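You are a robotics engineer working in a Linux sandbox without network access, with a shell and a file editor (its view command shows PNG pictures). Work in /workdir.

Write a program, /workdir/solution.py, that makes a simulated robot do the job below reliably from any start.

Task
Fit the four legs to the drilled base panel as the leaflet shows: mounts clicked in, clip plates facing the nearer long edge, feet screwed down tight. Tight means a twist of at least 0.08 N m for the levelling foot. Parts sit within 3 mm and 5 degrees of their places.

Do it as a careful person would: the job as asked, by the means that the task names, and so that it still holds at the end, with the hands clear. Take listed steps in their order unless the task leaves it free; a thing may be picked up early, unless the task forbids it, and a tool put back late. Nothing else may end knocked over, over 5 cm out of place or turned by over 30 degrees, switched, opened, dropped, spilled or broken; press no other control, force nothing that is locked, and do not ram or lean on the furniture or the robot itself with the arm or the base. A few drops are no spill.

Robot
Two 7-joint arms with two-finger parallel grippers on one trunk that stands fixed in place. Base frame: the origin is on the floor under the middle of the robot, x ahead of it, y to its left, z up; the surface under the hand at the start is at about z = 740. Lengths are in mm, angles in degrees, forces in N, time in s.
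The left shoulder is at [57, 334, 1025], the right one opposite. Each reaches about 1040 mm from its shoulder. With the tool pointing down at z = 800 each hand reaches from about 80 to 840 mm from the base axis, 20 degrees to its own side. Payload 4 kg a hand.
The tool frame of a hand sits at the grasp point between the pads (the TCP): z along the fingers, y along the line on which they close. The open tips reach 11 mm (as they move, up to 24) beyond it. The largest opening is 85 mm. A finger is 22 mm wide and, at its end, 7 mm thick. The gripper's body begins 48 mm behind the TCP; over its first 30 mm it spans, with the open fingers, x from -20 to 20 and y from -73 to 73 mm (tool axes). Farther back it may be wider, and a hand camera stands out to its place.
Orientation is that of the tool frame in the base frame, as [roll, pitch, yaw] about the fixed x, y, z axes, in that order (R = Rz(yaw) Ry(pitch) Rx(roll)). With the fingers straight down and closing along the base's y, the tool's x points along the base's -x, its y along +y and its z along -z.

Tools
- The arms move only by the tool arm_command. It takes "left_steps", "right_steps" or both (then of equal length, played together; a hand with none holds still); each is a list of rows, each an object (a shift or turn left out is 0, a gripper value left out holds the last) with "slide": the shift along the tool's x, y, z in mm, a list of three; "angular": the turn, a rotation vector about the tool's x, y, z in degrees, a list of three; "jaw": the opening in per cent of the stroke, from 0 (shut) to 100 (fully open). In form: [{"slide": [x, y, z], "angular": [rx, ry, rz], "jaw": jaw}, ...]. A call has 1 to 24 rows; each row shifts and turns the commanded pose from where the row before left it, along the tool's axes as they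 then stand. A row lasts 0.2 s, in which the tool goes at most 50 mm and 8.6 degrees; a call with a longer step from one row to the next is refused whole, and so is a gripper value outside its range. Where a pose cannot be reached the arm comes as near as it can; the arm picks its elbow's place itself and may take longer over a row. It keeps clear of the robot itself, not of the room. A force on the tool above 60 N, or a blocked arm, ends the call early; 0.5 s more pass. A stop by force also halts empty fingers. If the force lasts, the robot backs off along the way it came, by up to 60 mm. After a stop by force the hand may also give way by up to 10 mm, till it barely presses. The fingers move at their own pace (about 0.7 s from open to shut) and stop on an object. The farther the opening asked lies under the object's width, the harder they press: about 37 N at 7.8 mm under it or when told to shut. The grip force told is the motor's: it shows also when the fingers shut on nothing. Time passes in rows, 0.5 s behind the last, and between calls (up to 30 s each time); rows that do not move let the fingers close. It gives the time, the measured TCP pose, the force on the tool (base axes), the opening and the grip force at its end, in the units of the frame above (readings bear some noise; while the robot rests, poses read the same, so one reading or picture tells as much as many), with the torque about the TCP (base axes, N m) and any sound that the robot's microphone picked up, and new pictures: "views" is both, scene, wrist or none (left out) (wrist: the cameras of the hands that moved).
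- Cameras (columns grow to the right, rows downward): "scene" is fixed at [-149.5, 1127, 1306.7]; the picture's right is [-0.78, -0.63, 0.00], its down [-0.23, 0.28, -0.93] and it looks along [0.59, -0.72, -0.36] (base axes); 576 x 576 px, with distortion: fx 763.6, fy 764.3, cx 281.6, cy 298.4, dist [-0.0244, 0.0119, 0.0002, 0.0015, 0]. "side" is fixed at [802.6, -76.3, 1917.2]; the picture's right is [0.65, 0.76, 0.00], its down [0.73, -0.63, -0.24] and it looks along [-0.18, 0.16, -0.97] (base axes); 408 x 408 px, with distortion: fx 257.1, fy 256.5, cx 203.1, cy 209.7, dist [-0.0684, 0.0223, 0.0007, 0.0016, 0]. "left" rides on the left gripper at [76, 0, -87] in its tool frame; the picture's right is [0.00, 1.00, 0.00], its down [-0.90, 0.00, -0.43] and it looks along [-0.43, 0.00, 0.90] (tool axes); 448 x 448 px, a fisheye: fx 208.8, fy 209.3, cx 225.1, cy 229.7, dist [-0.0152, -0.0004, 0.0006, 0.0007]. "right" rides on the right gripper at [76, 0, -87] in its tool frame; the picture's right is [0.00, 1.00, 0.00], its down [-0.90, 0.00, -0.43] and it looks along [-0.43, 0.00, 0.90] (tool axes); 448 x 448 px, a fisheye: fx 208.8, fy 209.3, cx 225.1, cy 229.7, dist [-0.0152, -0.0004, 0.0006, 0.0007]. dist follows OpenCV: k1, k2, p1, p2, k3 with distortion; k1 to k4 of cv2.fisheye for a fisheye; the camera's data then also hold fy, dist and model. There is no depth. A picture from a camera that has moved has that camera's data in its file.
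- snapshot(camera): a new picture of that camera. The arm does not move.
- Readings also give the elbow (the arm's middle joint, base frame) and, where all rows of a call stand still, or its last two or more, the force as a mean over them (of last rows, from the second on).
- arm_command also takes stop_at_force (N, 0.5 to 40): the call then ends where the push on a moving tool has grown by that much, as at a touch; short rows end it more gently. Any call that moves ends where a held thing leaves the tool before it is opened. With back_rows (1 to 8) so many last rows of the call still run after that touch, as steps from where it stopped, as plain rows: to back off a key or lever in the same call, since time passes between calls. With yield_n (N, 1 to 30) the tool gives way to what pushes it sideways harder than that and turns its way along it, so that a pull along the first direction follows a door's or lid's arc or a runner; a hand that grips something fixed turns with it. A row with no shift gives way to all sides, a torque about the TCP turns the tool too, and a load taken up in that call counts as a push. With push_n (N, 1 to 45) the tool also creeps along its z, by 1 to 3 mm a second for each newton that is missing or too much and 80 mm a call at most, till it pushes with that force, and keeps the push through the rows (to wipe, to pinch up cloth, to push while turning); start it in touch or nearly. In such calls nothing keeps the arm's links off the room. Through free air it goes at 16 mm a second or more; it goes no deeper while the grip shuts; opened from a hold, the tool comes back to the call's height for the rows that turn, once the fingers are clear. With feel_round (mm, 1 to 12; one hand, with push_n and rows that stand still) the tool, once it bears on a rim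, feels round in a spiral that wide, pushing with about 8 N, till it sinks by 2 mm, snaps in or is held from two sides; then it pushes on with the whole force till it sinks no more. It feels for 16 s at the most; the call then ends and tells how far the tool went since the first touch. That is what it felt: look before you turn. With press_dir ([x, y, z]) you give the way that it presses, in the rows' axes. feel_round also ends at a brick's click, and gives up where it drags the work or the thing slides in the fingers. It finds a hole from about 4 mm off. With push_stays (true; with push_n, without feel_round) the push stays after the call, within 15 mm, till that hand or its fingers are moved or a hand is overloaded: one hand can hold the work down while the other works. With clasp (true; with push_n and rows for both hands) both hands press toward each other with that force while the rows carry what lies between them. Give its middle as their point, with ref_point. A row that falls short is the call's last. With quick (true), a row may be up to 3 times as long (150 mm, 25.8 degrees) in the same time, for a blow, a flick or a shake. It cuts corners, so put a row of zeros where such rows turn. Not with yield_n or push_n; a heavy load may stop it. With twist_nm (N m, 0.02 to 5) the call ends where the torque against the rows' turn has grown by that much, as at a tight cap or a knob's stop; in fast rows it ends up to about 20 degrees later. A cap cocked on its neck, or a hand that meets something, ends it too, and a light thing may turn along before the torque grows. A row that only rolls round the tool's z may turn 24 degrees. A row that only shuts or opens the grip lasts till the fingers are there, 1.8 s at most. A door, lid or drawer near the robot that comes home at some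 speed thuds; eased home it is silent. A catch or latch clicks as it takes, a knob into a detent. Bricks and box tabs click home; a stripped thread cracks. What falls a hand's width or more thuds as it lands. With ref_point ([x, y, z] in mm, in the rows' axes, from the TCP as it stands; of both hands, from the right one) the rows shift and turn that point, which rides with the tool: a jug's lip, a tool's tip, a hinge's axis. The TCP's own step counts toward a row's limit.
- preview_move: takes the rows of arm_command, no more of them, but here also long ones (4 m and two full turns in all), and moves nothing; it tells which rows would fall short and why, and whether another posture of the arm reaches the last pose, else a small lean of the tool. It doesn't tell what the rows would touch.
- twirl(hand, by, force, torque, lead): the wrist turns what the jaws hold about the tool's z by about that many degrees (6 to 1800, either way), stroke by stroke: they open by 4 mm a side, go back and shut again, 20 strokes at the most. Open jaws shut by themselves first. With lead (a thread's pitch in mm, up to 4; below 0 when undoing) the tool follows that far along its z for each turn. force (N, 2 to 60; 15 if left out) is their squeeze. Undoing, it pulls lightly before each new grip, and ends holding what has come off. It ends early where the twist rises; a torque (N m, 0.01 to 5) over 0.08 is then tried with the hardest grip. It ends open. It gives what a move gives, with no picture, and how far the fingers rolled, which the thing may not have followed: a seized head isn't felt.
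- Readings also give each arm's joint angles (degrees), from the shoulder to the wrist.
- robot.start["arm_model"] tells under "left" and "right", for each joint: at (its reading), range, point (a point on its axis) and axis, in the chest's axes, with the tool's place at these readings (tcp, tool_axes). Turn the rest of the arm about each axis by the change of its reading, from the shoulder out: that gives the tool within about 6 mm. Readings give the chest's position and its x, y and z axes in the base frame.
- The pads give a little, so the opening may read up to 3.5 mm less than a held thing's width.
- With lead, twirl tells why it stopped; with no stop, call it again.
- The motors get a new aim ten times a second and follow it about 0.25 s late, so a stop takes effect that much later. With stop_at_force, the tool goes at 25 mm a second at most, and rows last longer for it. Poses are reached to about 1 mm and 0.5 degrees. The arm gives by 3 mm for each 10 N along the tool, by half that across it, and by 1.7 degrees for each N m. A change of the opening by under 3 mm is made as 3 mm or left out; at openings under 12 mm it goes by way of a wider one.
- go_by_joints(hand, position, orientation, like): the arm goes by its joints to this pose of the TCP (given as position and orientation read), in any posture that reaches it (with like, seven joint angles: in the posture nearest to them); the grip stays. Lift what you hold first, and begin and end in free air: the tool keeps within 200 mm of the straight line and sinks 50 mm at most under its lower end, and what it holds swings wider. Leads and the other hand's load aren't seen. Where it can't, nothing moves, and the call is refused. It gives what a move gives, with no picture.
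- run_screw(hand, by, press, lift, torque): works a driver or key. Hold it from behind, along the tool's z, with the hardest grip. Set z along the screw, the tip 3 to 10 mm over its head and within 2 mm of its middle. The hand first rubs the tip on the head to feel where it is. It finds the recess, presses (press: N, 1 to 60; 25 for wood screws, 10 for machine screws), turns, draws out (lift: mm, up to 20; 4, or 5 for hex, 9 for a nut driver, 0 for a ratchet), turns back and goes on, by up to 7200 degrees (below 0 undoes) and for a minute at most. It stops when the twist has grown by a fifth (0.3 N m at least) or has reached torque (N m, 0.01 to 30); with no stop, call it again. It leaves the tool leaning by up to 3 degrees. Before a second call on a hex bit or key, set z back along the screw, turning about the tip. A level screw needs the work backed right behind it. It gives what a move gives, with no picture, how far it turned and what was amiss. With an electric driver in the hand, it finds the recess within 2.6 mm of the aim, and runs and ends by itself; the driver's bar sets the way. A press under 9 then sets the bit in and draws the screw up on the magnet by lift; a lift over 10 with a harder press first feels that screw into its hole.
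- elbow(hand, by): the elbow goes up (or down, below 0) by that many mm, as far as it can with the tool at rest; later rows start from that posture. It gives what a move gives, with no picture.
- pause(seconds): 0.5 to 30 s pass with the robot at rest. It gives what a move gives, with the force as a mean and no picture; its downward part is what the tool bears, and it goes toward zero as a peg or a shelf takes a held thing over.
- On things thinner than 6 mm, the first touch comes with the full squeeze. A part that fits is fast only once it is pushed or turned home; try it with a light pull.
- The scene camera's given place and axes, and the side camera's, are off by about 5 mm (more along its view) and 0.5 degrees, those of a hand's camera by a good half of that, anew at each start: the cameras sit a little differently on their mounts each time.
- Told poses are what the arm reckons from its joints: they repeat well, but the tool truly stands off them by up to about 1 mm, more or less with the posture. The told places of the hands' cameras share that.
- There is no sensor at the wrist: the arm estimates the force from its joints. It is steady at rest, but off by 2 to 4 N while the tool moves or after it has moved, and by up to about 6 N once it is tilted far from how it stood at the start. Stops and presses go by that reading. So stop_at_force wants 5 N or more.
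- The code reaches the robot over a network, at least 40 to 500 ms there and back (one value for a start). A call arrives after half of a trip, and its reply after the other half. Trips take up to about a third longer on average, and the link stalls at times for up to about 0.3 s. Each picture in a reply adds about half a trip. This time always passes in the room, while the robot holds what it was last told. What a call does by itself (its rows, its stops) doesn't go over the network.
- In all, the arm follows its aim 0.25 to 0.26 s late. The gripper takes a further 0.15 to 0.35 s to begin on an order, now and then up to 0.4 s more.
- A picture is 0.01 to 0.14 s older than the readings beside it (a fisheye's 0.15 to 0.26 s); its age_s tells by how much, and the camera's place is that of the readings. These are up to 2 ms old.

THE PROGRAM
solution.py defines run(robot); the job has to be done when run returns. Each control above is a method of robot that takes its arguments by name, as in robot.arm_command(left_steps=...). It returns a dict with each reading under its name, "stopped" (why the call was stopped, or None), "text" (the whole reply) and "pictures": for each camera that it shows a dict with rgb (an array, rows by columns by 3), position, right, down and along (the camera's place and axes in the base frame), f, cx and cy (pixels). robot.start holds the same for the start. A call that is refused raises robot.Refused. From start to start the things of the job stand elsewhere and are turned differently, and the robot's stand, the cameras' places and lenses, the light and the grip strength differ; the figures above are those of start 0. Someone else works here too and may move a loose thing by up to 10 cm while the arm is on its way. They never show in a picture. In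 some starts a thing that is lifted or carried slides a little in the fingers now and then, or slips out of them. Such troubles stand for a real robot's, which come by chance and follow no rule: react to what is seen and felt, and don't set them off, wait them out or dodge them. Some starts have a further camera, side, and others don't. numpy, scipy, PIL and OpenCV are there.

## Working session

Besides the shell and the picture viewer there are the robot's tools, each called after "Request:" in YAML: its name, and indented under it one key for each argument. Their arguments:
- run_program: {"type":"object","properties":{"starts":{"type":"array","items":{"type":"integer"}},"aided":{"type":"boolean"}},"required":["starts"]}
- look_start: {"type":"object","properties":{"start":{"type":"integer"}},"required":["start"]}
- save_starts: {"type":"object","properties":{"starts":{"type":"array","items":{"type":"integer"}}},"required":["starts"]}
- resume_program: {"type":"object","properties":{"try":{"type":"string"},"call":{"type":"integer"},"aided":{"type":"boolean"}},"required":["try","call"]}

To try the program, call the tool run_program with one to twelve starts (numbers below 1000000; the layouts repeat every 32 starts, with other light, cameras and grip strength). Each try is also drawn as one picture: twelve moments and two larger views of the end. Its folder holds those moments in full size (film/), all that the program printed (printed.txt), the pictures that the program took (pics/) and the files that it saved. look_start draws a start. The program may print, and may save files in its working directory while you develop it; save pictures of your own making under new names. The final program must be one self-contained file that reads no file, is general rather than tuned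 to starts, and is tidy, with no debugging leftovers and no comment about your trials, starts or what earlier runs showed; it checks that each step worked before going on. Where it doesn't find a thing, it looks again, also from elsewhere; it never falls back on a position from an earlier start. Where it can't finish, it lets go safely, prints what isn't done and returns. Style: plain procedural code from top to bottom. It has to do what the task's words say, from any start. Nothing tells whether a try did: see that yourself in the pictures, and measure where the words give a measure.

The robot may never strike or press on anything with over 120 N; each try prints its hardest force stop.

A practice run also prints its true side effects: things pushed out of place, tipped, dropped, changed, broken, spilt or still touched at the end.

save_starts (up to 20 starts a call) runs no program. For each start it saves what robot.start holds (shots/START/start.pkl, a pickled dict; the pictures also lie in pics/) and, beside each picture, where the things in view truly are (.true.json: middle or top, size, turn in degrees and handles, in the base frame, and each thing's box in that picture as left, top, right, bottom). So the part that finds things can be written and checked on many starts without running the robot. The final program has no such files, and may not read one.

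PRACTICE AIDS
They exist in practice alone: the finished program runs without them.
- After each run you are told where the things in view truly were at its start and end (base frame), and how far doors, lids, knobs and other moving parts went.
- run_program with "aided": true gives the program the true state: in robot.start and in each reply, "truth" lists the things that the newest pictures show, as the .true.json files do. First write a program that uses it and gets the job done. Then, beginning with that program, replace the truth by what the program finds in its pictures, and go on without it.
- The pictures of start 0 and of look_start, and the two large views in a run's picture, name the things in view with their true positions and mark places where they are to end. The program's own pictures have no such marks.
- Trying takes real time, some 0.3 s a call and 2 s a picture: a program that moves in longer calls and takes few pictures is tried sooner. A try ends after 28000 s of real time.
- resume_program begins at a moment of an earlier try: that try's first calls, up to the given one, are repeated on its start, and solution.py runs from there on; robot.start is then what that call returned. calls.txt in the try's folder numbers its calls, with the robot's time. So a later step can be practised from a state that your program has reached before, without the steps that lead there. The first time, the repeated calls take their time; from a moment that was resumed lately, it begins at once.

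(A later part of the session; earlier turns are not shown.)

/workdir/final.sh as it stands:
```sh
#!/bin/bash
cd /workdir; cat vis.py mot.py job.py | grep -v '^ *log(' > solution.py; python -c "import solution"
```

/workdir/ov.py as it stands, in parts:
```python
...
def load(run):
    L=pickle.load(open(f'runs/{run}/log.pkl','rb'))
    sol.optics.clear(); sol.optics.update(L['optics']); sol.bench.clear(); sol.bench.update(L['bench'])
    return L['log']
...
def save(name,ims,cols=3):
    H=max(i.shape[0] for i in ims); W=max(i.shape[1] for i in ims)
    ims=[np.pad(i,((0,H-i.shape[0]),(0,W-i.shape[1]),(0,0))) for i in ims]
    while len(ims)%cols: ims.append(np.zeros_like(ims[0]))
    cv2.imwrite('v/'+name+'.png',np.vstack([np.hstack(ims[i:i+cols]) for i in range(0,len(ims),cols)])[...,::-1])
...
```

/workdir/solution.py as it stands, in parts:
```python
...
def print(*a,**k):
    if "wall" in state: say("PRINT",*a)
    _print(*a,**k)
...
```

```bash
cd /workdir && ./final.sh && mkdir -p old/v29 && cp vis.py mot.py job.py old/v29/ && cp solution.py old/v29/solution_final.py && md5sum solution.py && wc -l solution.py && grep -nE "log\(|open\(|pickle|truth|start [0-9]|trial|debug|TODO" solution.py; awk 'length>128' solution.py | wc -l; python3 -m pyflakes solution.py 2>&1 | head; sed -n 1,30p solution.py; grep -n "print(" solution.py
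```

```text
1f6ebcda2dc3a0b81300d90a545d966e  solution.py
1555 solution.py
286:        light = np.log(np.abs(sample(cam, cam["tones"], spots)[..., 0]) + 10).reshape(len(poses), len(layers), -1).mean(2)
0
python3.13: No module named pyflakes
"""Fits four legs to a drilled base panel in the leaflet's order: all mounts, then tubes, clips and feet.

Each hand's camera is calibrated on the panel's holes, and the parts are found by fitting their shapes to the pictures.
Each part is aimed by one picture that shows both it and its seat, driven home by feel, and then looked at again.
Lengths are in mm, angles in degrees; a pose is a 4 x 4 matrix in the robot's base frame.
"""
from functools import lru_cache
from itertools import product

import cv2
import numpy as np
from scipy.linalg import block_diag
from scipy.optimize import least_squares
from scipy.spatial.transform import Rotation

# ---------------------------------------------------------------- geometry

def turn(vector):
    """Rotation matrix of a rotation vector given in degrees."""
    return Rotation.from_rotvec(np.asarray(vector, float), degrees=True).as_matrix()


def frame(position=(0, 0, 0), rotation=np.eye(3)):
    T = np.eye(4)
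    T[:3, :3], T[:3, 3] = rotation, position
    return T


def upright(x, y, z, yaw=0.0):
    return frame((x, y, z), turn((0, 0, yaw)))
820:        print(refusal)
1506:            print("%s leg, %s: %s" % (leg["name"], kind, trouble))
1520:            print(trouble)
1554:        print(trouble)
1555:    print("Not done: " + ", ".join("%s of the %s leg" % step for step in to_do) if to_do else "All four legs are fitted.")
```

Request:
run_program:
  starts: [1012,1013,1014,1015,1016,1017,1018,1019,1020,1021,1022,1023]

```text
start 1012: the program ran to its end; ended at 1751 s after 725 calls; force stops 0; side effects: none; picture: runs/038_start1012/film.png
truly, at the start (base frame, mm): leg tube middle [426.0, 79.0, 782.0], turned -175.0 degrees; kickboard clip middle [501.0, 467.0, 748.0], turned -90.0 degrees; leg tube middle [611.0, -297.0, 782.0], turned 170.0 degrees; kickboard clip middle [483.0, -382.0, 748.0], turned -71.0 degrees; leg tube middle [562.0, 291.0, 782.0], turned -87.0 degrees; kickboard clip middle [639.0, 304.0, 748.0], turned 89.0 degrees; leg tube middle [761.0, -330.0, 782.0], turned -94.0 degrees; kickboard clip middle [696.0, -365.0, 748.0], turned 91.0 degrees; leg mount middle [473.0, 330.0, 757.0], turned -21.0 degrees; levelling foot middle [592.0, 526.0, 755.0], turned -160.0 degrees; leg mount middle [490.0, -280.0, 757.0], turned -100.0 degrees; levelling foot middle [684.0, -252.0, 755.0], turned -58.0 degrees; leg mount middle [869.0, 356.0, 757.0], turned 164.0 degrees; levelling foot middle [685.0, 438.0, 755.0], turned 164.0 degrees; leg mount middle [470.0, -480.0, 757.0], turned -33.0 degrees; levelling foot middle [671.0, -480.0, 755.0], turned -180.0 degrees
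truly, at the end (base frame, mm): leg tube middle [694.0, 180.0, 804.0], turned 179.0 degrees; kickboard clip middle [700.0, 180.0, 789.0], turned 90.0 degrees; leg tube middle [517.0, -130.0, 804.0], turned -92.0 degrees; kickboard clip middle [701.0, -129.0, 805.0], turned 90.0 degrees; leg tube middle [518.0, 180.0, 804.0], turned -180.0 degrees; kickboard clip middle [511.0, -130.0, 789.0], turned -90.0 degrees; leg tube middle [694.0, -130.0, 804.0], turned -90.0 degrees; kickboard clip middle [701.0, -129.0, 789.0], turned 91.0 degrees; leg mount middle [693.0, 180.0, 764.0], turned -90.0 degrees; levelling foot middle [592.0, 526.0, 755.0], turned -160.0 degrees; leg mount middle [517.0, -130.0, 764.0], turned 90.0 degrees; levelling foot middle [684.0, -252.0, 755.0], turned -58.0 degrees; leg mount middle [517.0, 180.0, 764.0], turned -90.0 degrees; levelling foot middle [685.0, 438.0, 755.0], turned 164.0 degrees; leg mount middle [693.0, -130.0, 764.0], turned -90.0 degrees; levelling foot middle [671.0, -480.0, 755.0], turned -180.0 degrees
far left leg, mount: the fingers did not close on the mount
near left leg, clip: no clip was found that can be gripped
near left leg, clip: no clip was found that can be gripped
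near left leg, clip: no clip was found that can be gripped
near left leg, clip: no clip was found that can be gripped
near left leg, clip: no clip was found that can be gripped
near left leg, clip: no clip was found that can be gripped
near left leg, clip: no clip was found that can be gripped
near left leg, clip: no clip was found that can be gripped
near left leg, clip: no clip was found that can be gripped
near left leg, clip: no clip was found that can be gripped
near left leg, clip: no clip was found that can be gripped
near left leg, clip: no clip was found that can be gripped
Not done: clip of the near left leg, foot of the near left leg, foot of the far left leg, foot of the near right leg, foot of the far right leg, last check of the far right leg, last check of the near right leg, last check of the far left leg, last check of the near left leg

start 1013: the program ran to its end; ended at 1436 s after 513 calls; force stops 0; side effects: none; picture: runs/038_start1013/film.png
truly, at the start (base frame, mm): leg tube middle [726.0, 396.0, 782.0], turned 84.0 degrees; kickboard clip middle [500.0, 422.0, 748.0], turned -94.0 degrees; leg tube middle [552.0, -278.0, 782.0], turned 36.0 degrees; kickboard clip middle [476.0, -380.0, 748.0], turned -71.0 degrees; leg tube middle [804.0, 353.0, 782.0], turned 37.0 degrees; kickboard clip middle [719.0, 332.0, 748.0], turned 12.0 degrees; leg tube middle [819.0, -235.0, 782.0], turned 43.0 degrees; kickboard clip middle [622.0, -332.0, 748.0], turned 68.0 degrees; leg mount middle [460.0, 318.0, 757.0], turned -95.0 degrees; levelling foot middle [767.0, 495.0, 755.0], turned -91.0 degrees; leg mount middle [468.0, -284.0, 757.0], turned -80.0 degrees; levelling foot middle [653.0, -451.0, 755.0], turned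 92.0 degrees; leg mount middle [586.0, 317.0, 757.0], turned 102.0 degrees; levelling foot middle [621.0, 439.0, 755.0], turned 176.0 degrees; leg mount middle [475.0, -471.0, 757.0], turned 67.0 degrees; levelling foot middle [763.0, -327.0, 755.0], turned -161.0 degrees
truly, at the end (base frame, mm): leg tube middle [517.0, 180.0, 804.0], turned -2.0 degrees; kickboard clip middle [511.0, 180.0, 789.0], turned -89.0 degrees; leg tube middle [517.0, -130.0, 804.0], turned 178.0 degrees; kickboard clip middle [511.0, -130.0, 789.0], turned -90.0 degrees; leg tube middle [693.0, 180.0, 804.0], turned -1.0 degrees; kickboard clip middle [700.0, 179.0, 789.0], turned 91.0 degrees; leg tube middle [693.0, -130.0, 804.0], turned 88.0 degrees; kickboard clip middle [700.0, -130.0, 789.0], turned 91.0 degrees; leg mount middle [517.0, 180.0, 764.0], turned 90.0 degrees; levelling foot middle [693.0, 180.0, 845.0], turned 30.0 degrees; leg mount middle [517.0, -130.0, 764.0], turned 90.0 degrees; levelling foot middle [517.0, -130.0, 845.0], turned 122.0 degrees; leg mount middle [693.0, 180.0, 764.0], turned 90.0 degrees; levelling foot middle [517.0, 180.0, 845.0], turned -106.0 degrees; leg mount middle [693.0, -130.0, 764.0], turned 90.0 degrees; levelling foot middle [693.0, -130.0, 845.0], turned 109.0 degrees
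near right leg, mount: the fingers met something on the way to the mount
near left leg, mount: the seat for the mount was not seen
near right leg, foot: the part slipped out of the fingers
All four legs are fitted.

start 1014: the program ran to its end; ended at 1358 s after 449 calls; force stops 0; side effects: none; picture: runs/038_start1014/film.png
truly, at the start (base frame, mm): leg tube middle [663.0, 265.0, 782.0], turned -33.0 degrees; kickboard clip middle [530.0, 387.0, 748.0], turned -78.0 degrees; leg tube middle [751.0, -386.0, 782.0], turned 152.0 degrees; kickboard clip middle [462.0, -459.0, 748.0], turned -66.0 degrees; leg tube middle [786.0, 341.0, 782.0], turned 144.0 degrees; kickboard clip middle [481.0, 271.0, 748.0], turned 131.0 degrees; leg tube middle [509.0, -526.0, 782.0], turned 174.0 degrees; kickboard clip middle [667.0, -432.0, 748.0], turned -128.0 degrees; leg mount middle [492.0, 500.0, 757.0], turned 21.0 degrees; levelling foot middle [793.0, 264.0, 755.0], turned -114.0 degrees; leg mount middle [485.0, -333.0, 757.0], turned -79.0 degrees; levelling foot middle [859.0, -354.0, 755.0], turned 104.0 degrees; leg mount middle [576.0, 252.0, 757.0], turned -7.0 degrees; levelling foot middle [688.0, 393.0, 755.0], turned 120.0 degrees; leg mount middle [692.0, -310.0, 757.0], turned -92.0 degrees; levelling foot middle [743.0, -526.0, 755.0], turned 175.0 degrees
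truly, at the end (base frame, mm): leg tube middle [517.0, 130.0, 804.0], turned 178.0 degrees; kickboard clip middle [511.0, 130.0, 789.0], turned -89.0 degrees; leg tube middle [693.0, -180.0, 804.0], turned 178.0 degrees; kickboard clip middle [510.0, -179.0, 789.0], turned -91.0 degrees; leg tube middle [693.0, 130.0, 804.0], turned 88.0 degrees; kickboard clip middle [700.0, 130.0, 789.0], turned 90.0 degrees; leg tube middle [517.0, -179.0, 804.0], turned -92.0 degrees; kickboard clip middle [699.0, -180.0, 789.0], turned 90.0 degrees; leg mount middle [693.0, 130.0, 764.0], turned 90.0 degrees; levelling foot middle [693.0, 130.0, 845.0], turned 4.0 degrees; leg mount middle [693.0, -180.0, 764.0], turned -90.0 degrees; levelling foot middle [693.0, -180.0, 845.0], turned -46.0 degrees; leg mount middle [517.0, 130.0, 764.0], turned 90.0 degrees; levelling foot middle [517.0, 130.0, 845.0], turned -166.0 degrees; leg mount middle [517.0, -179.0, 764.0], turned 90.0 degrees; levelling foot middle [517.0, -179.0, 845.0], turned 109.0 degrees
All four legs are fitted.

start 1015: the program ran to its end; ended at 1682 s after 589 calls; force stops 0; side effects: none; picture: runs/038_start1015/film.png
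truly, at the start (base frame, mm): leg tube middle [425.0, 227.0, 782.0], turned -130.0 degrees; kickboard clip middle [469.0, 526.0, 748.0], turned 171.0 degrees; leg tube middle [718.0, -199.0, 782.0], turned 132.0 degrees; kickboard clip middle [463.0, -291.0, 748.0], turned -96.0 degrees; leg tube middle [733.0, 410.0, 782.0], turned -140.0 degrees; kickboard clip middle [657.0, 466.0, 748.0], turned 114.0 degrees; leg tube middle [881.0, -126.0, 782.0], turned -111.0 degrees; kickboard clip middle [591.0, -281.0, 748.0], turned 117.0 degrees; leg mount middle [459.0, 424.0, 757.0], turned -53.0 degrees; levelling foot middle [742.0, 517.0, 755.0], turned 155.0 degrees; leg mount middle [462.0, -175.0, 757.0], turned 127.0 degrees; levelling foot middle [649.0, -408.0, 755.0], turned 175.0 degrees; leg mount middle [598.0, 614.0, 757.0], turned 116.0 degrees; levelling foot middle [555.0, 419.0, 755.0], turned -145.0 degrees; leg mount middle [643.0, -152.0, 757.0], turned -74.0 degrees; levelling foot middle [693.0, -295.0, 755.0], turned -136.0 degrees
truly, at the end (base frame, mm): leg tube middle [694.0, 280.0, 804.0], turned -2.0 degrees; kickboard clip middle [512.0, 280.0, 789.0], turned -89.0 degrees; leg tube middle [518.0, -30.0, 804.0], turned -92.0 degrees; kickboard clip middle [512.0, -30.0, 789.0], turned -91.0 degrees; leg tube middle [518.0, 280.0, 804.0], turned 88.0 degrees; kickboard clip middle [701.0, 280.0, 789.0], turned 92.0 degrees; leg tube middle [694.0, -30.0, 804.0], turned -92.0 degrees; kickboard clip middle [700.0, -31.0, 789.0], turned 91.0 degrees; leg mount middle [518.0, 280.0, 764.0], turned 90.0 degrees; levelling foot middle [694.0, 280.0, 845.0], turned -101.0 degrees; leg mount middle [694.0, -30.0, 764.0], turned 90.0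 degrees; levelling foot middle [518.0, -30.0, 845.0], turned 85.0 degrees; leg mount middle [694.0, 280.0, 764.0], turned 90.0 degrees; levelling foot middle [518.0, 280.0, 845.0], turned -129.0 degrees; leg mount middle [518.0, -30.0, 764.0], turned 90.0 degrees; levelling foot middle [694.0, -30.0, 845.0], turned 97.0 degrees
near left leg, tube: the tube did not go into its seat
All four legs are fitted.

start 1016: the program ran to its end; ended at 1582 s after 537 calls; force stops 0; side effects: none; picture: runs/038_start1016/film.png
truly, at the start (base frame, mm): leg tube middle [697.0, 408.0, 782.0], turned 89.0 degrees; kickboard clip middle [454.0, 489.0, 748.0], turned 176.0 degrees; leg tube middle [488.0, -201.0, 782.0], turned -95.0 degrees; kickboard clip middle [450.0, -283.0, 748.0], turned -74.0 degrees; leg tube middle [670.0, 318.0, 782.0], turned -105.0 degrees; kickboard clip middle [526.0, 502.0, 748.0], turned 103.0 degrees; leg tube middle [628.0, -217.0, 782.0], turned -123.0 degrees; kickboard clip middle [558.0, -287.0, 748.0], turned 115.0 degrees; leg mount middle [470.0, 373.0, 757.0], turned 109.0 degrees; levelling foot middle [585.0, 344.0, 755.0], turned -49.0 degrees; leg mount middle [523.0, -440.0, 757.0], turned 107.0 degrees; levelling foot middle [720.0, -369.0, 755.0], turned -61.0 degrees; leg mount middle [668.0, 533.0, 757.0], turned -40.0 degrees; levelling foot middle [539.0, 603.0, 755.0], turned -13.0 degrees; leg mount middle [606.0, -383.0, 757.0], turned 96.0 degrees; levelling foot middle [726.0, -286.0, 755.0], turned -175.0 degrees
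truly, at the end (base frame, mm): leg tube middle [516.0, 231.0, 804.0], turned -92.0 degrees; kickboard clip middle [509.0, 230.0, 789.0], turned -89.0 degrees; leg tube middle [692.0, -80.0, 804.0], turned -2.0 degrees; kickboard clip middle [509.0, -79.0, 789.0], turned -90.0 degrees; leg tube middle [692.0, 230.0, 804.0], turned 178.0 degrees; kickboard clip middle [699.0, 231.0, 789.0], turned 91.0 degrees; leg tube middle [516.0, -79.0, 804.0], turned -2.0 degrees; kickboard clip middle [698.0, -79.0, 789.0], turned 91.0 degrees; leg mount middle [516.0, 231.0, 764.0], turned -90.0 degrees; levelling foot middle [692.0, 230.0, 845.0], turned -22.0 degrees; leg mount middle [692.0, -80.0, 764.0], turned 90.0 degrees; levelling foot middle [516.0, -79.0, 845.0], turned 161.0 degrees; leg mount middle [692.0, 230.0, 764.0], turned 90.0 degrees; levelling foot middle [516.0, 231.0, 845.0], turned 17.0 degrees; leg mount middle [516.0, -79.0, 764.0], turned -90.0 degrees; levelling foot middle [692.0, -80.0, 845.0], turned 172.0 degrees
far right leg, mount: the right arm was stopped on its way (stopped in row 8 (right hand): the arm was blocked; the commanded pose is now the measured one)
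near left leg, clip: the part slipped out of the fingers
far right leg, foot: the part slipped out of the fingers
All four legs are fitted.

start 1017: the program ran to its end; ended at 1398 s after 482 calls; force stops 0; side effects: none; picture: runs/038_start1017/film.png
truly, at the start (base frame, mm): leg tube middle [715.0, 354.0, 782.0], turned 77.0 degrees; kickboard clip middle [483.0, 481.0, 748.0], turned -106.0 degrees; leg tube middle [667.0, -446.0, 782.0], turned -78.0 degrees; kickboard clip middle [477.0, -371.0, 748.0], turned -83.0 degrees; leg tube middle [674.0, 437.0, 782.0], turned 20.0 degrees; kickboard clip middle [578.0, 462.0, 748.0], turned 143.0 degrees; leg tube middle [766.0, -363.0, 782.0], turned -77.0 degrees; kickboard clip middle [721.0, -197.0, 748.0], turned 12.0 degrees; leg mount middle [469.0, 348.0, 757.0], turned -78.0 degrees; levelling foot middle [695.0, 543.0, 755.0], turned 38.0 degrees; leg mount middle [472.0, -233.0, 757.0], turned -61.0 degrees; levelling foot middle [904.0, -233.0, 755.0], turned 106.0 degrees; leg mount middle [625.0, 357.0, 757.0], turned -152.0 degrees; levelling foot middle [843.0, 391.0, 755.0], turned 77.0 degrees; leg mount middle [691.0, -322.0, 757.0], turned 10.0 degrees; levelling foot middle [570.0, -397.0, 755.0], turned 81.0 degrees
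truly, at the end (base frame, mm): leg tube middle [516.0, 230.0, 804.0], turned -2.0 degrees; kickboard clip middle [509.0, 230.0, 789.0], turned -89.0 degrees; leg tube middle [517.0, -80.0, 804.0], turned 88.0 degrees; kickboard clip middle [511.0, -80.0, 789.0], turned -92.0 degrees; leg tube middle [692.0, 230.0, 804.0], turned -92.0 degrees; kickboard clip middle [698.0, 230.0, 789.0], turned 89.0 degrees; leg tube middle [693.0, -80.0, 804.0], turned -2.0 degrees; kickboard clip middle [699.0, -80.0, 789.0], turned 90.0 degrees; leg mount middle [692.0, 230.0, 764.0], turned 90.0 degrees; levelling foot middle [516.0, 230.0, 845.0], turned 84.0 degrees; leg mount middle [693.0, -80.0, 764.0], turned -90.0 degrees; levelling foot middle [693.0, -80.0, 845.0], turned -81.0 degrees; leg mount middle [516.0, 230.0, 764.0], turned -90.0 degrees; levelling foot middle [692.0, 230.0, 845.0], turned -179.0 degrees; leg mount middle [517.0, -80.0, 764.0], turned 90.0 degrees; levelling foot middle [517.0, -80.0, 845.0], turned 37.0 degrees
far right leg, foot: the foot slid in the fingers
All four legs are fitted.

start 1018: the program ran to its end; ended at 1361 s after 471 calls; force stops 0; side effects: none; picture: runs/038_start1018/film.png
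truly, at the start (base frame, mm): leg tube middle [775.0, 445.0, 782.0], turned -75.0 degrees; kickboard clip middle [492.0, 382.0, 748.0], turned 135.0 degrees; leg tube middle [656.0, -498.0, 782.0], turned -43.0 degrees; kickboard clip middle [488.0, -406.0, 748.0], turned -78.0 degrees; leg tube middle [762.0, 284.0, 782.0], turned 51.0 degrees; kickboard clip middle [689.0, 333.0, 748.0], turned -90.0 degrees; leg tube middle [840.0, -380.0, 782.0], turned -92.0 degrees; kickboard clip middle [654.0, -416.0, 748.0], turned 120.0 degrees; leg mount middle [459.0, 255.0, 757.0], turned -97.0 degrees; levelling foot middle [599.0, 424.0, 755.0], turned 31.0 degrees; leg mount middle [476.0, -318.0, 757.0], turned 65.0 degrees; levelling foot middle [458.0, -513.0, 755.0], turned -135.0 degrees; leg mount middle [556.0, 265.0, 757.0], turned 97.0 degrees; levelling foot middle [849.0, 259.0, 755.0], turned 61.0 degrees; leg mount middle [585.0, -314.0, 757.0], turned 160.0 degrees; levelling foot middle [692.0, -311.0, 755.0], turned -166.0 degrees
truly, at the end (base frame, mm): leg tube middle [693.0, 130.0, 804.0], turned -92.0 degrees; kickboard clip middle [699.0, 130.0, 789.0], turned 89.0 degrees; leg tube middle [517.0, -180.0, 804.0], turned 88.0 degrees; kickboard clip middle [511.0, -180.0, 789.0], turned -91.0 degrees; leg tube middle [517.0, 130.0, 804.0], turned -92.0 degrees; kickboard clip middle [511.0, 130.0, 789.0], turned -89.0 degrees; leg tube middle [693.0, -180.0, 804.0], turned -92.0 degrees; kickboard clip middle [699.0, -180.0, 789.0], turned 89.0 degrees; leg mount middle [693.0, 130.0, 764.0], turned -90.0 degrees; levelling foot middle [517.0, 130.0, 845.0], turned 100.0 degrees; leg mount middle [517.0, -180.0, 764.0], turned -90.0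 degrees; levelling foot middle [517.0, -180.0, 845.0], turned -167.0 degrees; leg mount middle [517.0, 130.0, 764.0], turned -90.0 degrees; levelling foot middle [693.0, 130.0, 845.0], turned 178.0 degrees; leg mount middle [693.0, -180.0, 764.0], turned 90.0 degrees; levelling foot middle [693.0, -180.0, 845.0], turned 171.0 degrees
far left leg, mount: the fingers did not close on the mount
All four legs are fitted.

start 1019: the program ran to its end; ended at 1325 s after 433 calls; force stops 0; side effects: none; picture: runs/038_start1019/film.png
truly, at the start (base frame, mm): leg tube middle [733.0, 497.0, 782.0], turned 104.0 degrees; kickboard clip middle [493.0, 359.0, 748.0], turned -38.0 degrees; leg tube middle [547.0, -522.0, 782.0], turned 163.0 degrees; kickboard clip middle [459.0, -400.0, 748.0], turned -59.0 degrees; leg tube middle [699.0, 399.0, 782.0], turned 24.0 degrees; kickboard clip middle [617.0, 307.0, 748.0], turned -93.0 degrees; leg tube middle [754.0, -282.0, 782.0], turned 51.0 degrees; kickboard clip middle [590.0, -402.0, 748.0], turned 46.0 degrees; leg mount middle [491.0, 269.0, 757.0], turned -92.0 degrees; levelling foot middle [512.0, 476.0, 755.0], turned -49.0 degrees; leg mount middle [461.0, -310.0, 757.0], turned -84.0 degrees; levelling foot middle [785.0, -356.0, 755.0], turned -80.0 degrees; leg mount middle [711.0, 250.0, 757.0], turned -27.0 degrees; levelling foot middle [881.0, 380.0, 755.0], turned 89.0 degrees; leg mount middle [621.0, -297.0, 757.0], turned 80.0 degrees; levelling foot middle [665.0, -515.0, 755.0], turned 90.0 degrees
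truly, at the end (base frame, mm): leg tube middle [693.0, 130.0, 804.0], turned -2.0 degrees; kickboard clip middle [699.0, 130.0, 789.0], turned 90.0 degrees; leg tube middle [518.0, -180.0, 804.0], turned -92.0 degrees; kickboard clip middle [511.0, -180.0, 789.0], turned -90.0 degrees; leg tube middle [517.0, 130.0, 804.0], turned 178.0 degrees; kickboard clip middle [511.0, 130.0, 789.0], turned -91.0 degrees; leg tube middle [694.0, -180.0, 804.0], turned 178.0 degrees; kickboard clip middle [700.0, -180.0, 789.0], turned 90.0 degrees; leg mount middle [693.0, 130.0, 764.0], turned 90.0 degrees; levelling foot middle [517.0, 130.0, 845.0], turned 13.0 degrees; leg mount middle [518.0, -180.0, 764.0], turned 90.0 degrees; levelling foot middle [694.0, -180.0, 845.0], turned -172.0 degrees; leg mount middle [517.0, 130.0, 764.0], turned 90.0 degrees; levelling foot middle [693.0, 130.0, 845.0], turned -126.0 degrees; leg mount middle [694.0, -180.0, 764.0], turned -90.0 degrees; levelling foot middle [518.0, -180.0, 845.0], turned 40.0 degrees
All four legs are fitted.

start 1020: the program ran to its end; ended at 1815 s after 579 calls; force stops 0; side effects: none; picture: runs/038_start1020/film.png
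truly, at the start (base frame, mm): leg tube middle [433.0, 218.0, 782.0], turned 91.0 degrees; kickboard clip middle [479.0, 450.0, 748.0], turned -89.0 degrees; leg tube middle [680.0, -465.0, 782.0], turned 108.0 degrees; kickboard clip middle [457.0, -313.0, 748.0], turned -100.0 degrees; leg tube middle [765.0, 374.0, 782.0], turned 2.0 degrees; kickboard clip middle [650.0, 451.0, 748.0], turned -113.0 degrees; leg tube middle [770.0, -423.0, 782.0], turned -18.0 degrees; kickboard clip middle [696.0, -300.0, 748.0], turned -105.0 degrees; leg mount middle [502.0, 594.0, 757.0], turned 169.0 degrees; levelling foot middle [863.0, 430.0, 755.0], turned -10.0 degrees; leg mount middle [473.0, -220.0, 757.0], turned -85.0 degrees; levelling foot middle [816.0, -222.0, 755.0], turned 71.0 degrees; leg mount middle [583.0, 347.0, 757.0], turned -117.0 degrees; levelling foot middle [739.0, 449.0, 755.0], turned 134.0 degrees; leg mount middle [651.0, -196.0, 757.0], turned -123.0 degrees; levelling foot middle [504.0, -435.0, 755.0], turned 157.0 degrees
truly, at the end (base frame, mm): leg tube middle [517.0, 230.0, 804.0], turned 89.0 degrees; kickboard clip middle [511.0, 230.0, 789.0], turned -90.0 degrees; leg tube middle [517.0, -80.0, 804.0], turned 178.0 degrees; kickboard clip middle [511.0, -80.0, 789.0], turned -91.0 degrees; leg tube middle [693.0, 230.0, 804.0], turned -2.0 degrees; kickboard clip middle [699.0, 230.0, 789.0], turned 90.0 degrees; leg tube middle [693.0, -80.0, 804.0], turned -2.0 degrees; kickboard clip middle [700.0, -80.0, 789.0], turned 90.0 degrees; leg mount middle [693.0, 230.0, 764.0], turned 90.0 degrees; levelling foot middle [517.0, 230.0, 845.0], turned 25.0 degrees; leg mount middle [693.0, -80.0, 764.0], turned -90.0 degrees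; levelling foot middle [693.0, -80.0, 845.0], turned -52.0 degrees; leg mount middle [517.0, 230.0, 764.0], turned 90.0 degrees; levelling foot middle [693.0, 230.0, 845.0], turned 15.0 degrees; leg mount middle [517.0, -80.0, 764.0], turned -90.0 degrees; levelling foot middle [517.0, -80.0, 845.0], turned 111.0 degrees
near right leg, clip: the part slipped out of the fingers
far left leg, clip: the part slipped out of the fingers
near left leg, foot: the fingers did not close on the foot
All four legs are fitted.

start 1021: the program ran to its end; ended at 1290 s after 449 calls; force stops 0; side effects: none; picture: runs/038_start1021/film.png
truly, at the start (base frame, mm): leg tube middle [634.0, 323.0, 782.0], turned 179.0 degrees; kickboard clip middle [482.0, 439.0, 748.0], turned 178.0 degrees; leg tube middle [557.0, -488.0, 782.0], turned 88.0 degrees; kickboard clip middle [482.0, -414.0, 748.0], turned -103.0 degrees; leg tube middle [723.0, 366.0, 782.0], turned 36.0 degrees; kickboard clip middle [631.0, 436.0, 748.0], turned 68.0 degrees; leg tube middle [663.0, -396.0, 782.0], turned -112.0 degrees; kickboard clip middle [479.0, -309.0, 748.0], turned 68.0 degrees; leg mount middle [466.0, 311.0, 757.0], turned -83.0 degrees; levelling foot middle [859.0, 329.0, 755.0], turned 108.0 degrees; leg mount middle [569.0, -267.0, 757.0], turned -28.0 degrees; levelling foot middle [861.0, -297.0, 755.0], turned 157.0 degrees; leg mount middle [547.0, 321.0, 757.0], turned -90.0 degrees; levelling foot middle [845.0, 435.0, 755.0], turned 78.0 degrees; leg mount middle [740.0, -240.0, 757.0], turned -8.0 degrees; levelling foot middle [737.0, -436.0, 755.0], turned -94.0 degrees
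truly, at the end (base frame, mm): leg tube middle [517.0, 180.0, 804.0], turned 88.0 degrees; kickboard clip middle [511.0, 180.0, 789.0], turned -88.0 degrees; leg tube middle [517.0, -130.0, 804.0], turned 179.0 degrees; kickboard clip middle [511.0, -130.0, 789.0], turned -90.0 degrees; leg tube middle [693.0, 180.0, 804.0], turned -1.0 degrees; kickboard clip middle [699.0, 180.0, 789.0], turned 91.0 degrees; leg tube middle [693.0, -130.0, 804.0], turned -2.0 degrees; kickboard clip middle [699.0, -130.0, 789.0], turned 90.0 degrees; leg mount middle [517.0, 180.0, 764.0], turned 90.0 degrees; levelling foot middle [693.0, 180.0, 845.0], turned -106.0 degrees; leg mount middle [693.0, -130.0, 764.0], turned -90.0 degrees; levelling foot middle [693.0, -130.0, 845.0], turned 11.0 degrees; leg mount middle [693.0, 180.0, 764.0], turned -90.0 degrees; levelling foot middle [517.0, 180.0, 845.0], turned 136.0 degrees; leg mount middle [517.0, -130.0, 764.0], turned 90.0 degrees; levelling foot middle [517.0, -130.0, 845.0], turned -142.0 degrees
All four legs are fitted.

start 1022: the program ran to its end; ended at 1651 s after 549 calls; force stops 0; side effects: none; picture: runs/038_start1022/film.png
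truly, at the start (base frame, mm): leg tube middle [430.0, 92.0, 782.0], turned -98.0 degrees; kickboard clip middle [502.0, 470.0, 748.0], turned -86.0 degrees; leg tube middle [676.0, -266.0, 782.0], turned -93.0 degrees; kickboard clip middle [464.0, -390.0, 748.0], turned -71.0 degrees; leg tube middle [429.0, 198.0, 782.0], turned 20.0 degrees; kickboard clip middle [585.0, 459.0, 748.0], turned 65.0 degrees; leg tube middle [747.0, -224.0, 782.0], turned -132.0 degrees; kickboard clip middle [560.0, -404.0, 748.0], turned 91.0 degrees; leg mount middle [549.0, 331.0, 757.0], turned -65.0 degrees; levelling foot middle [680.0, 428.0, 755.0], turned 176.0 degrees; leg mount middle [466.0, -282.0, 757.0], turned -121.0 degrees; levelling foot middle [661.0, -391.0, 755.0], turned -115.0 degrees; leg mount middle [658.0, 298.0, 757.0], turned -58.0 degrees; levelling foot middle [808.0, 332.0, 755.0], turned 141.0 degrees; leg mount middle [599.0, -273.0, 757.0], turned 107.0 degrees; levelling foot middle [889.0, -333.0, 755.0], turned 55.0 degrees
truly, at the end (base frame, mm): leg tube middle [693.0, 179.0, 804.0], turned -92.0 degrees; kickboard clip middle [511.0, 179.0, 789.0], turned -90.0 degrees; leg tube middle [517.0, -131.0, 804.0], turned -2.0 degrees; kickboard clip middle [511.0, -131.0, 789.0], turned -89.0 degrees; leg tube middle [517.0, 179.0, 804.0], turned -2.0 degrees; kickboard clip middle [700.0, 179.0, 789.0], turned 90.0 degrees; leg tube middle [693.0, -131.0, 804.0], turned -92.0 degrees; kickboard clip middle [700.0, -131.0, 789.0], turned 90.0 degrees; leg mount middle [693.0, 179.0, 764.0], turned -90.0 degrees; levelling foot middle [517.0, 179.0, 845.0], turned -139.0 degrees; leg mount middle [693.0, -131.0, 764.0], turned -90.0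 degrees; levelling foot middle [517.0, -131.0, 845.0], turned -160.0 degrees; leg mount middle [517.0, 179.0, 764.0], turned -90.0 degrees; levelling foot middle [693.0, 179.0, 845.0], turned -114.0 degrees; leg mount middle [517.0, -131.0, 764.0], turned -90.0 degrees; levelling foot middle [693.0, -131.0, 845.0], turned -90.0 degrees
near left leg, mount: the seat for the mount was not seen
near left leg, clip: the fingers did not close on the clip
All four legs are fitted.

start 1023: the program ran to its end; ended at 1369 s after 443 calls; force stops 0; side effects: none; picture: runs/038_start1023/film.png
truly, at the start (base frame, mm): leg tube middle [724.0, 358.0, 782.0], turned 131.0 degrees; kickboard clip middle [531.0, 317.0, 748.0], turned -17.0 degrees; leg tube middle [921.0, -230.0, 782.0], turned 174.0 degrees; kickboard clip middle [472.0, -383.0, 748.0], turned -135.0 degrees; leg tube middle [660.0, 319.0, 782.0], turned 46.0 degrees; kickboard clip middle [595.0, 407.0, 748.0], turned 129.0 degrees; leg tube middle [766.0, -231.0, 782.0], turned -90.0 degrees; kickboard clip middle [556.0, -386.0, 748.0], turned 52.0 degrees; leg mount middle [454.0, 296.0, 757.0], turned -80.0 degrees; levelling foot middle [482.0, 515.0, 755.0], turned 48.0 degrees; leg mount middle [472.0, -258.0, 757.0], turned -98.0 degrees; levelling foot middle [670.0, -447.0, 755.0], turned 124.0 degrees; leg mount middle [690.0, 488.0, 757.0], turned -168.0 degrees; levelling foot middle [839.0, 401.0, 755.0], turned -141.0 degrees; leg mount middle [585.0, -285.0, 757.0], turned -144.0 degrees; levelling foot middle [706.0, -328.0, 755.0], turned -40.0 degrees
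truly, at the end (base frame, mm): leg tube middle [693.0, 180.0, 804.0], turned 88.0 degrees; kickboard clip middle [511.0, 180.0, 789.0], turned -89.0 degrees; leg tube middle [693.0, -130.0, 804.0], turned -92.0 degrees; kickboard clip middle [511.0, -130.0, 789.0], turned -91.0 degrees; leg tube middle [517.0, 180.0, 804.0], turned -92.0 degrees; kickboard clip middle [699.0, 180.0, 789.0], turned 90.0 degrees; leg tube middle [517.0, -130.0, 804.0], turned -2.0 degrees; kickboard clip middle [700.0, -130.0, 789.0], turned 91.0 degrees; leg mount middle [517.0, 180.0, 764.0], turned 90.0 degrees; levelling foot middle [517.0, 180.0, 845.0], turned 108.0 degrees; leg mount middle [517.0, -130.0, 764.0], turned 90.0 degrees; levelling foot middle [693.0, -130.0, 845.0], turned 34.0 degrees; leg mount middle [693.0, 180.0, 764.0], turned -90.0 degrees; levelling foot middle [693.0, 180.0, 845.0], turned -20.0 degrees; leg mount middle [693.0, -130.0, 764.0], turned -90.0 degrees; levelling foot middle [517.0, -130.0, 845.0], turned -127.0 degrees
All four legs are fitted.
```

```bash
cd /workdir && md5sum solution.py && python3 - <<'E'
import glob,json,numpy as np
from PIL import Image, ImageDraw
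out=[]
for f in sorted(glob.glob('runs/038_start1012/pics/*_right.json')):
    j=json.load(open(f)); p=np.array(j['position'])
    if abs(p[1]+130)<6 and (abs(p[0]-518+76)<8 or abs(p[0]-694-76)<8): out.append((f,p))
for f,p in out: print(f,p)
W=Image.new('RGB',(1400,700))
for i,(f,p) in enumerate(out[-8:]):
    im=Image.open(f.replace('.json','.png')).convert('RGB').crop((165,120,285,240)).resize((350,350),Image.BICUBIC).point(lambda v:255*(v/255)**0.6); ImageDraw.Draw(im).text((5,5),f[-14:]+str(p),fill=(255,255,0))
    W.paste(im,(350*(i%4),350*(i//4)))
W.save('v/a.png')
E
cat t70.py; cat ov.py | head -50
```

```text
1f6ebcda2dc3a0b81300d90a545d966e  solution.py
runs/038_start1012/pics/079_right.json [ 767.6 -132.   976.5]
runs/038_start1012/pics/107_right.json [ 440.7 -130.1  976.4]
runs/038_start1012/pics/260_right.json [ 440.  -130.3  976.2]
runs/038_start1012/pics/279_right.json [ 769.3 -131.5  977.2]
runs/038_start1012/pics/299_right.json [ 769.  -131.4  977.2]
runs/038_start1012/pics/353_right.json [ 768.6 -131.5  977. ]
runs/038_start1012/pics/368_right.json [ 769.3 -130.6  976.5]
runs/038_start1012/pics/404_right.json [ 440.6 -129.3  977. ]
import glob,sys
from ov import *
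for r in sorted(glob.glob('runs/'+sys.argv[1]+'*')):
    try: L=load(r[5:])
    except Exception as e: continue
    out={}
    for k,e in enumerate(L):
        if e['tag']!='check' or e['info'][0] not in('clip','foot','tube') or not e['truth']: continue
        kind,seat=e['info']; p=seat[:2,3]
        near=lambda n,d=12:[t for t in e['truth'] if n in t['name'] and np.linalg.norm(np.array(t['centre'][:2])-p)<d]
        cl,tu,mo=near('clip'),near('tube'),near('mount')
        key=(round(p[0]/50),round(p[1]/50))
        far=p[0]>bench['panel'][0]
        s=f"{kind[0]}:"
        if tu: s+=f"t{wrap(tu[0]['yaw'],90):.0f}"
        if cl and kind!='tube':
            cs=frame((p[0],p[1],seat[2,3]-SEATS[kind][2]+SEATS['clip'][2]),turn((0,0,bench['panel'][3]+(0 if far else 180))))
            y,c=find_plate(camof(e),cs)
            s+=f" c{wrap(cl[0]['yaw']-90,180):.0f}({y:.1f})"
        out.setdefault(('far' if far else 'near')+('L' if p[1]>bench['panel'][1] else 'R'),[]).append(s)
    print(r[5:],round(bench['panel'][3],2))
    for k,v in out.items(): print('    ',k,' | '.join(v[-6:]))
import pickle, sys, cv2, numpy as np, importlib
import sol
from sol import *
def load(run):
    L=pickle.load(open(f'runs/{run}/log.pkl','rb'))
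    sol.optics.clear(); sol.optics.update(L['optics']); sol.bench.clear(); sol.bench.update(L['bench'])
    return L['log']
def camof(e): return sol.develop(e['hand'],e)
def draw(cam,items,centre=None,half=None,scale=2):
    im=cv2.resize(cam['rgb'],None,fx=scale,fy=scale,interpolation=cv2.INTER_CUBIC).copy()
    for kind,T,col in items:
        p=contour(kind,T,cam['eye'])[0]
        for u,v in (project(cam,p)+0.5)*scale-0.5:
            if 0<=u<im.shape[1] and 0<=v<im.shape[0]: im[int(round(v))%im.shape[0],int(round(u))%im.shape[1]]=col
    if centre is not None:
        u,v=(project(cam,centre)*scale).astype(int); h=half*scale
        im=np.pad(im,((h,h),(h,h),(0,0)))[max(v,0):max(v,0)+2*h,max(u,0):max(u,0)+2*h]
    return im
def save(name,ims,cols=3):
    H=max(i.shape[0] for i in ims); W=max(i.shape[1] for i in ims)
    ims=[np.pad(i,((0,H-i.shape[0]),(0,W-i.shape[1]),(0,0))) for i in ims]
    while len(ims)%cols: ims.append(np.zeros_like(ims[0]))
    cv2.imwrite('v/'+name+'.png',np.vstack([np.hstack(ims[i:i+cols]) for i in range(0,len(ims),cols)])[...,::-1])
def label(im,t):
    im=np.ascontiguousarray(im); cv2.putText(im,t,(3,14),0,0.5,(255,255,0),1); return im
```

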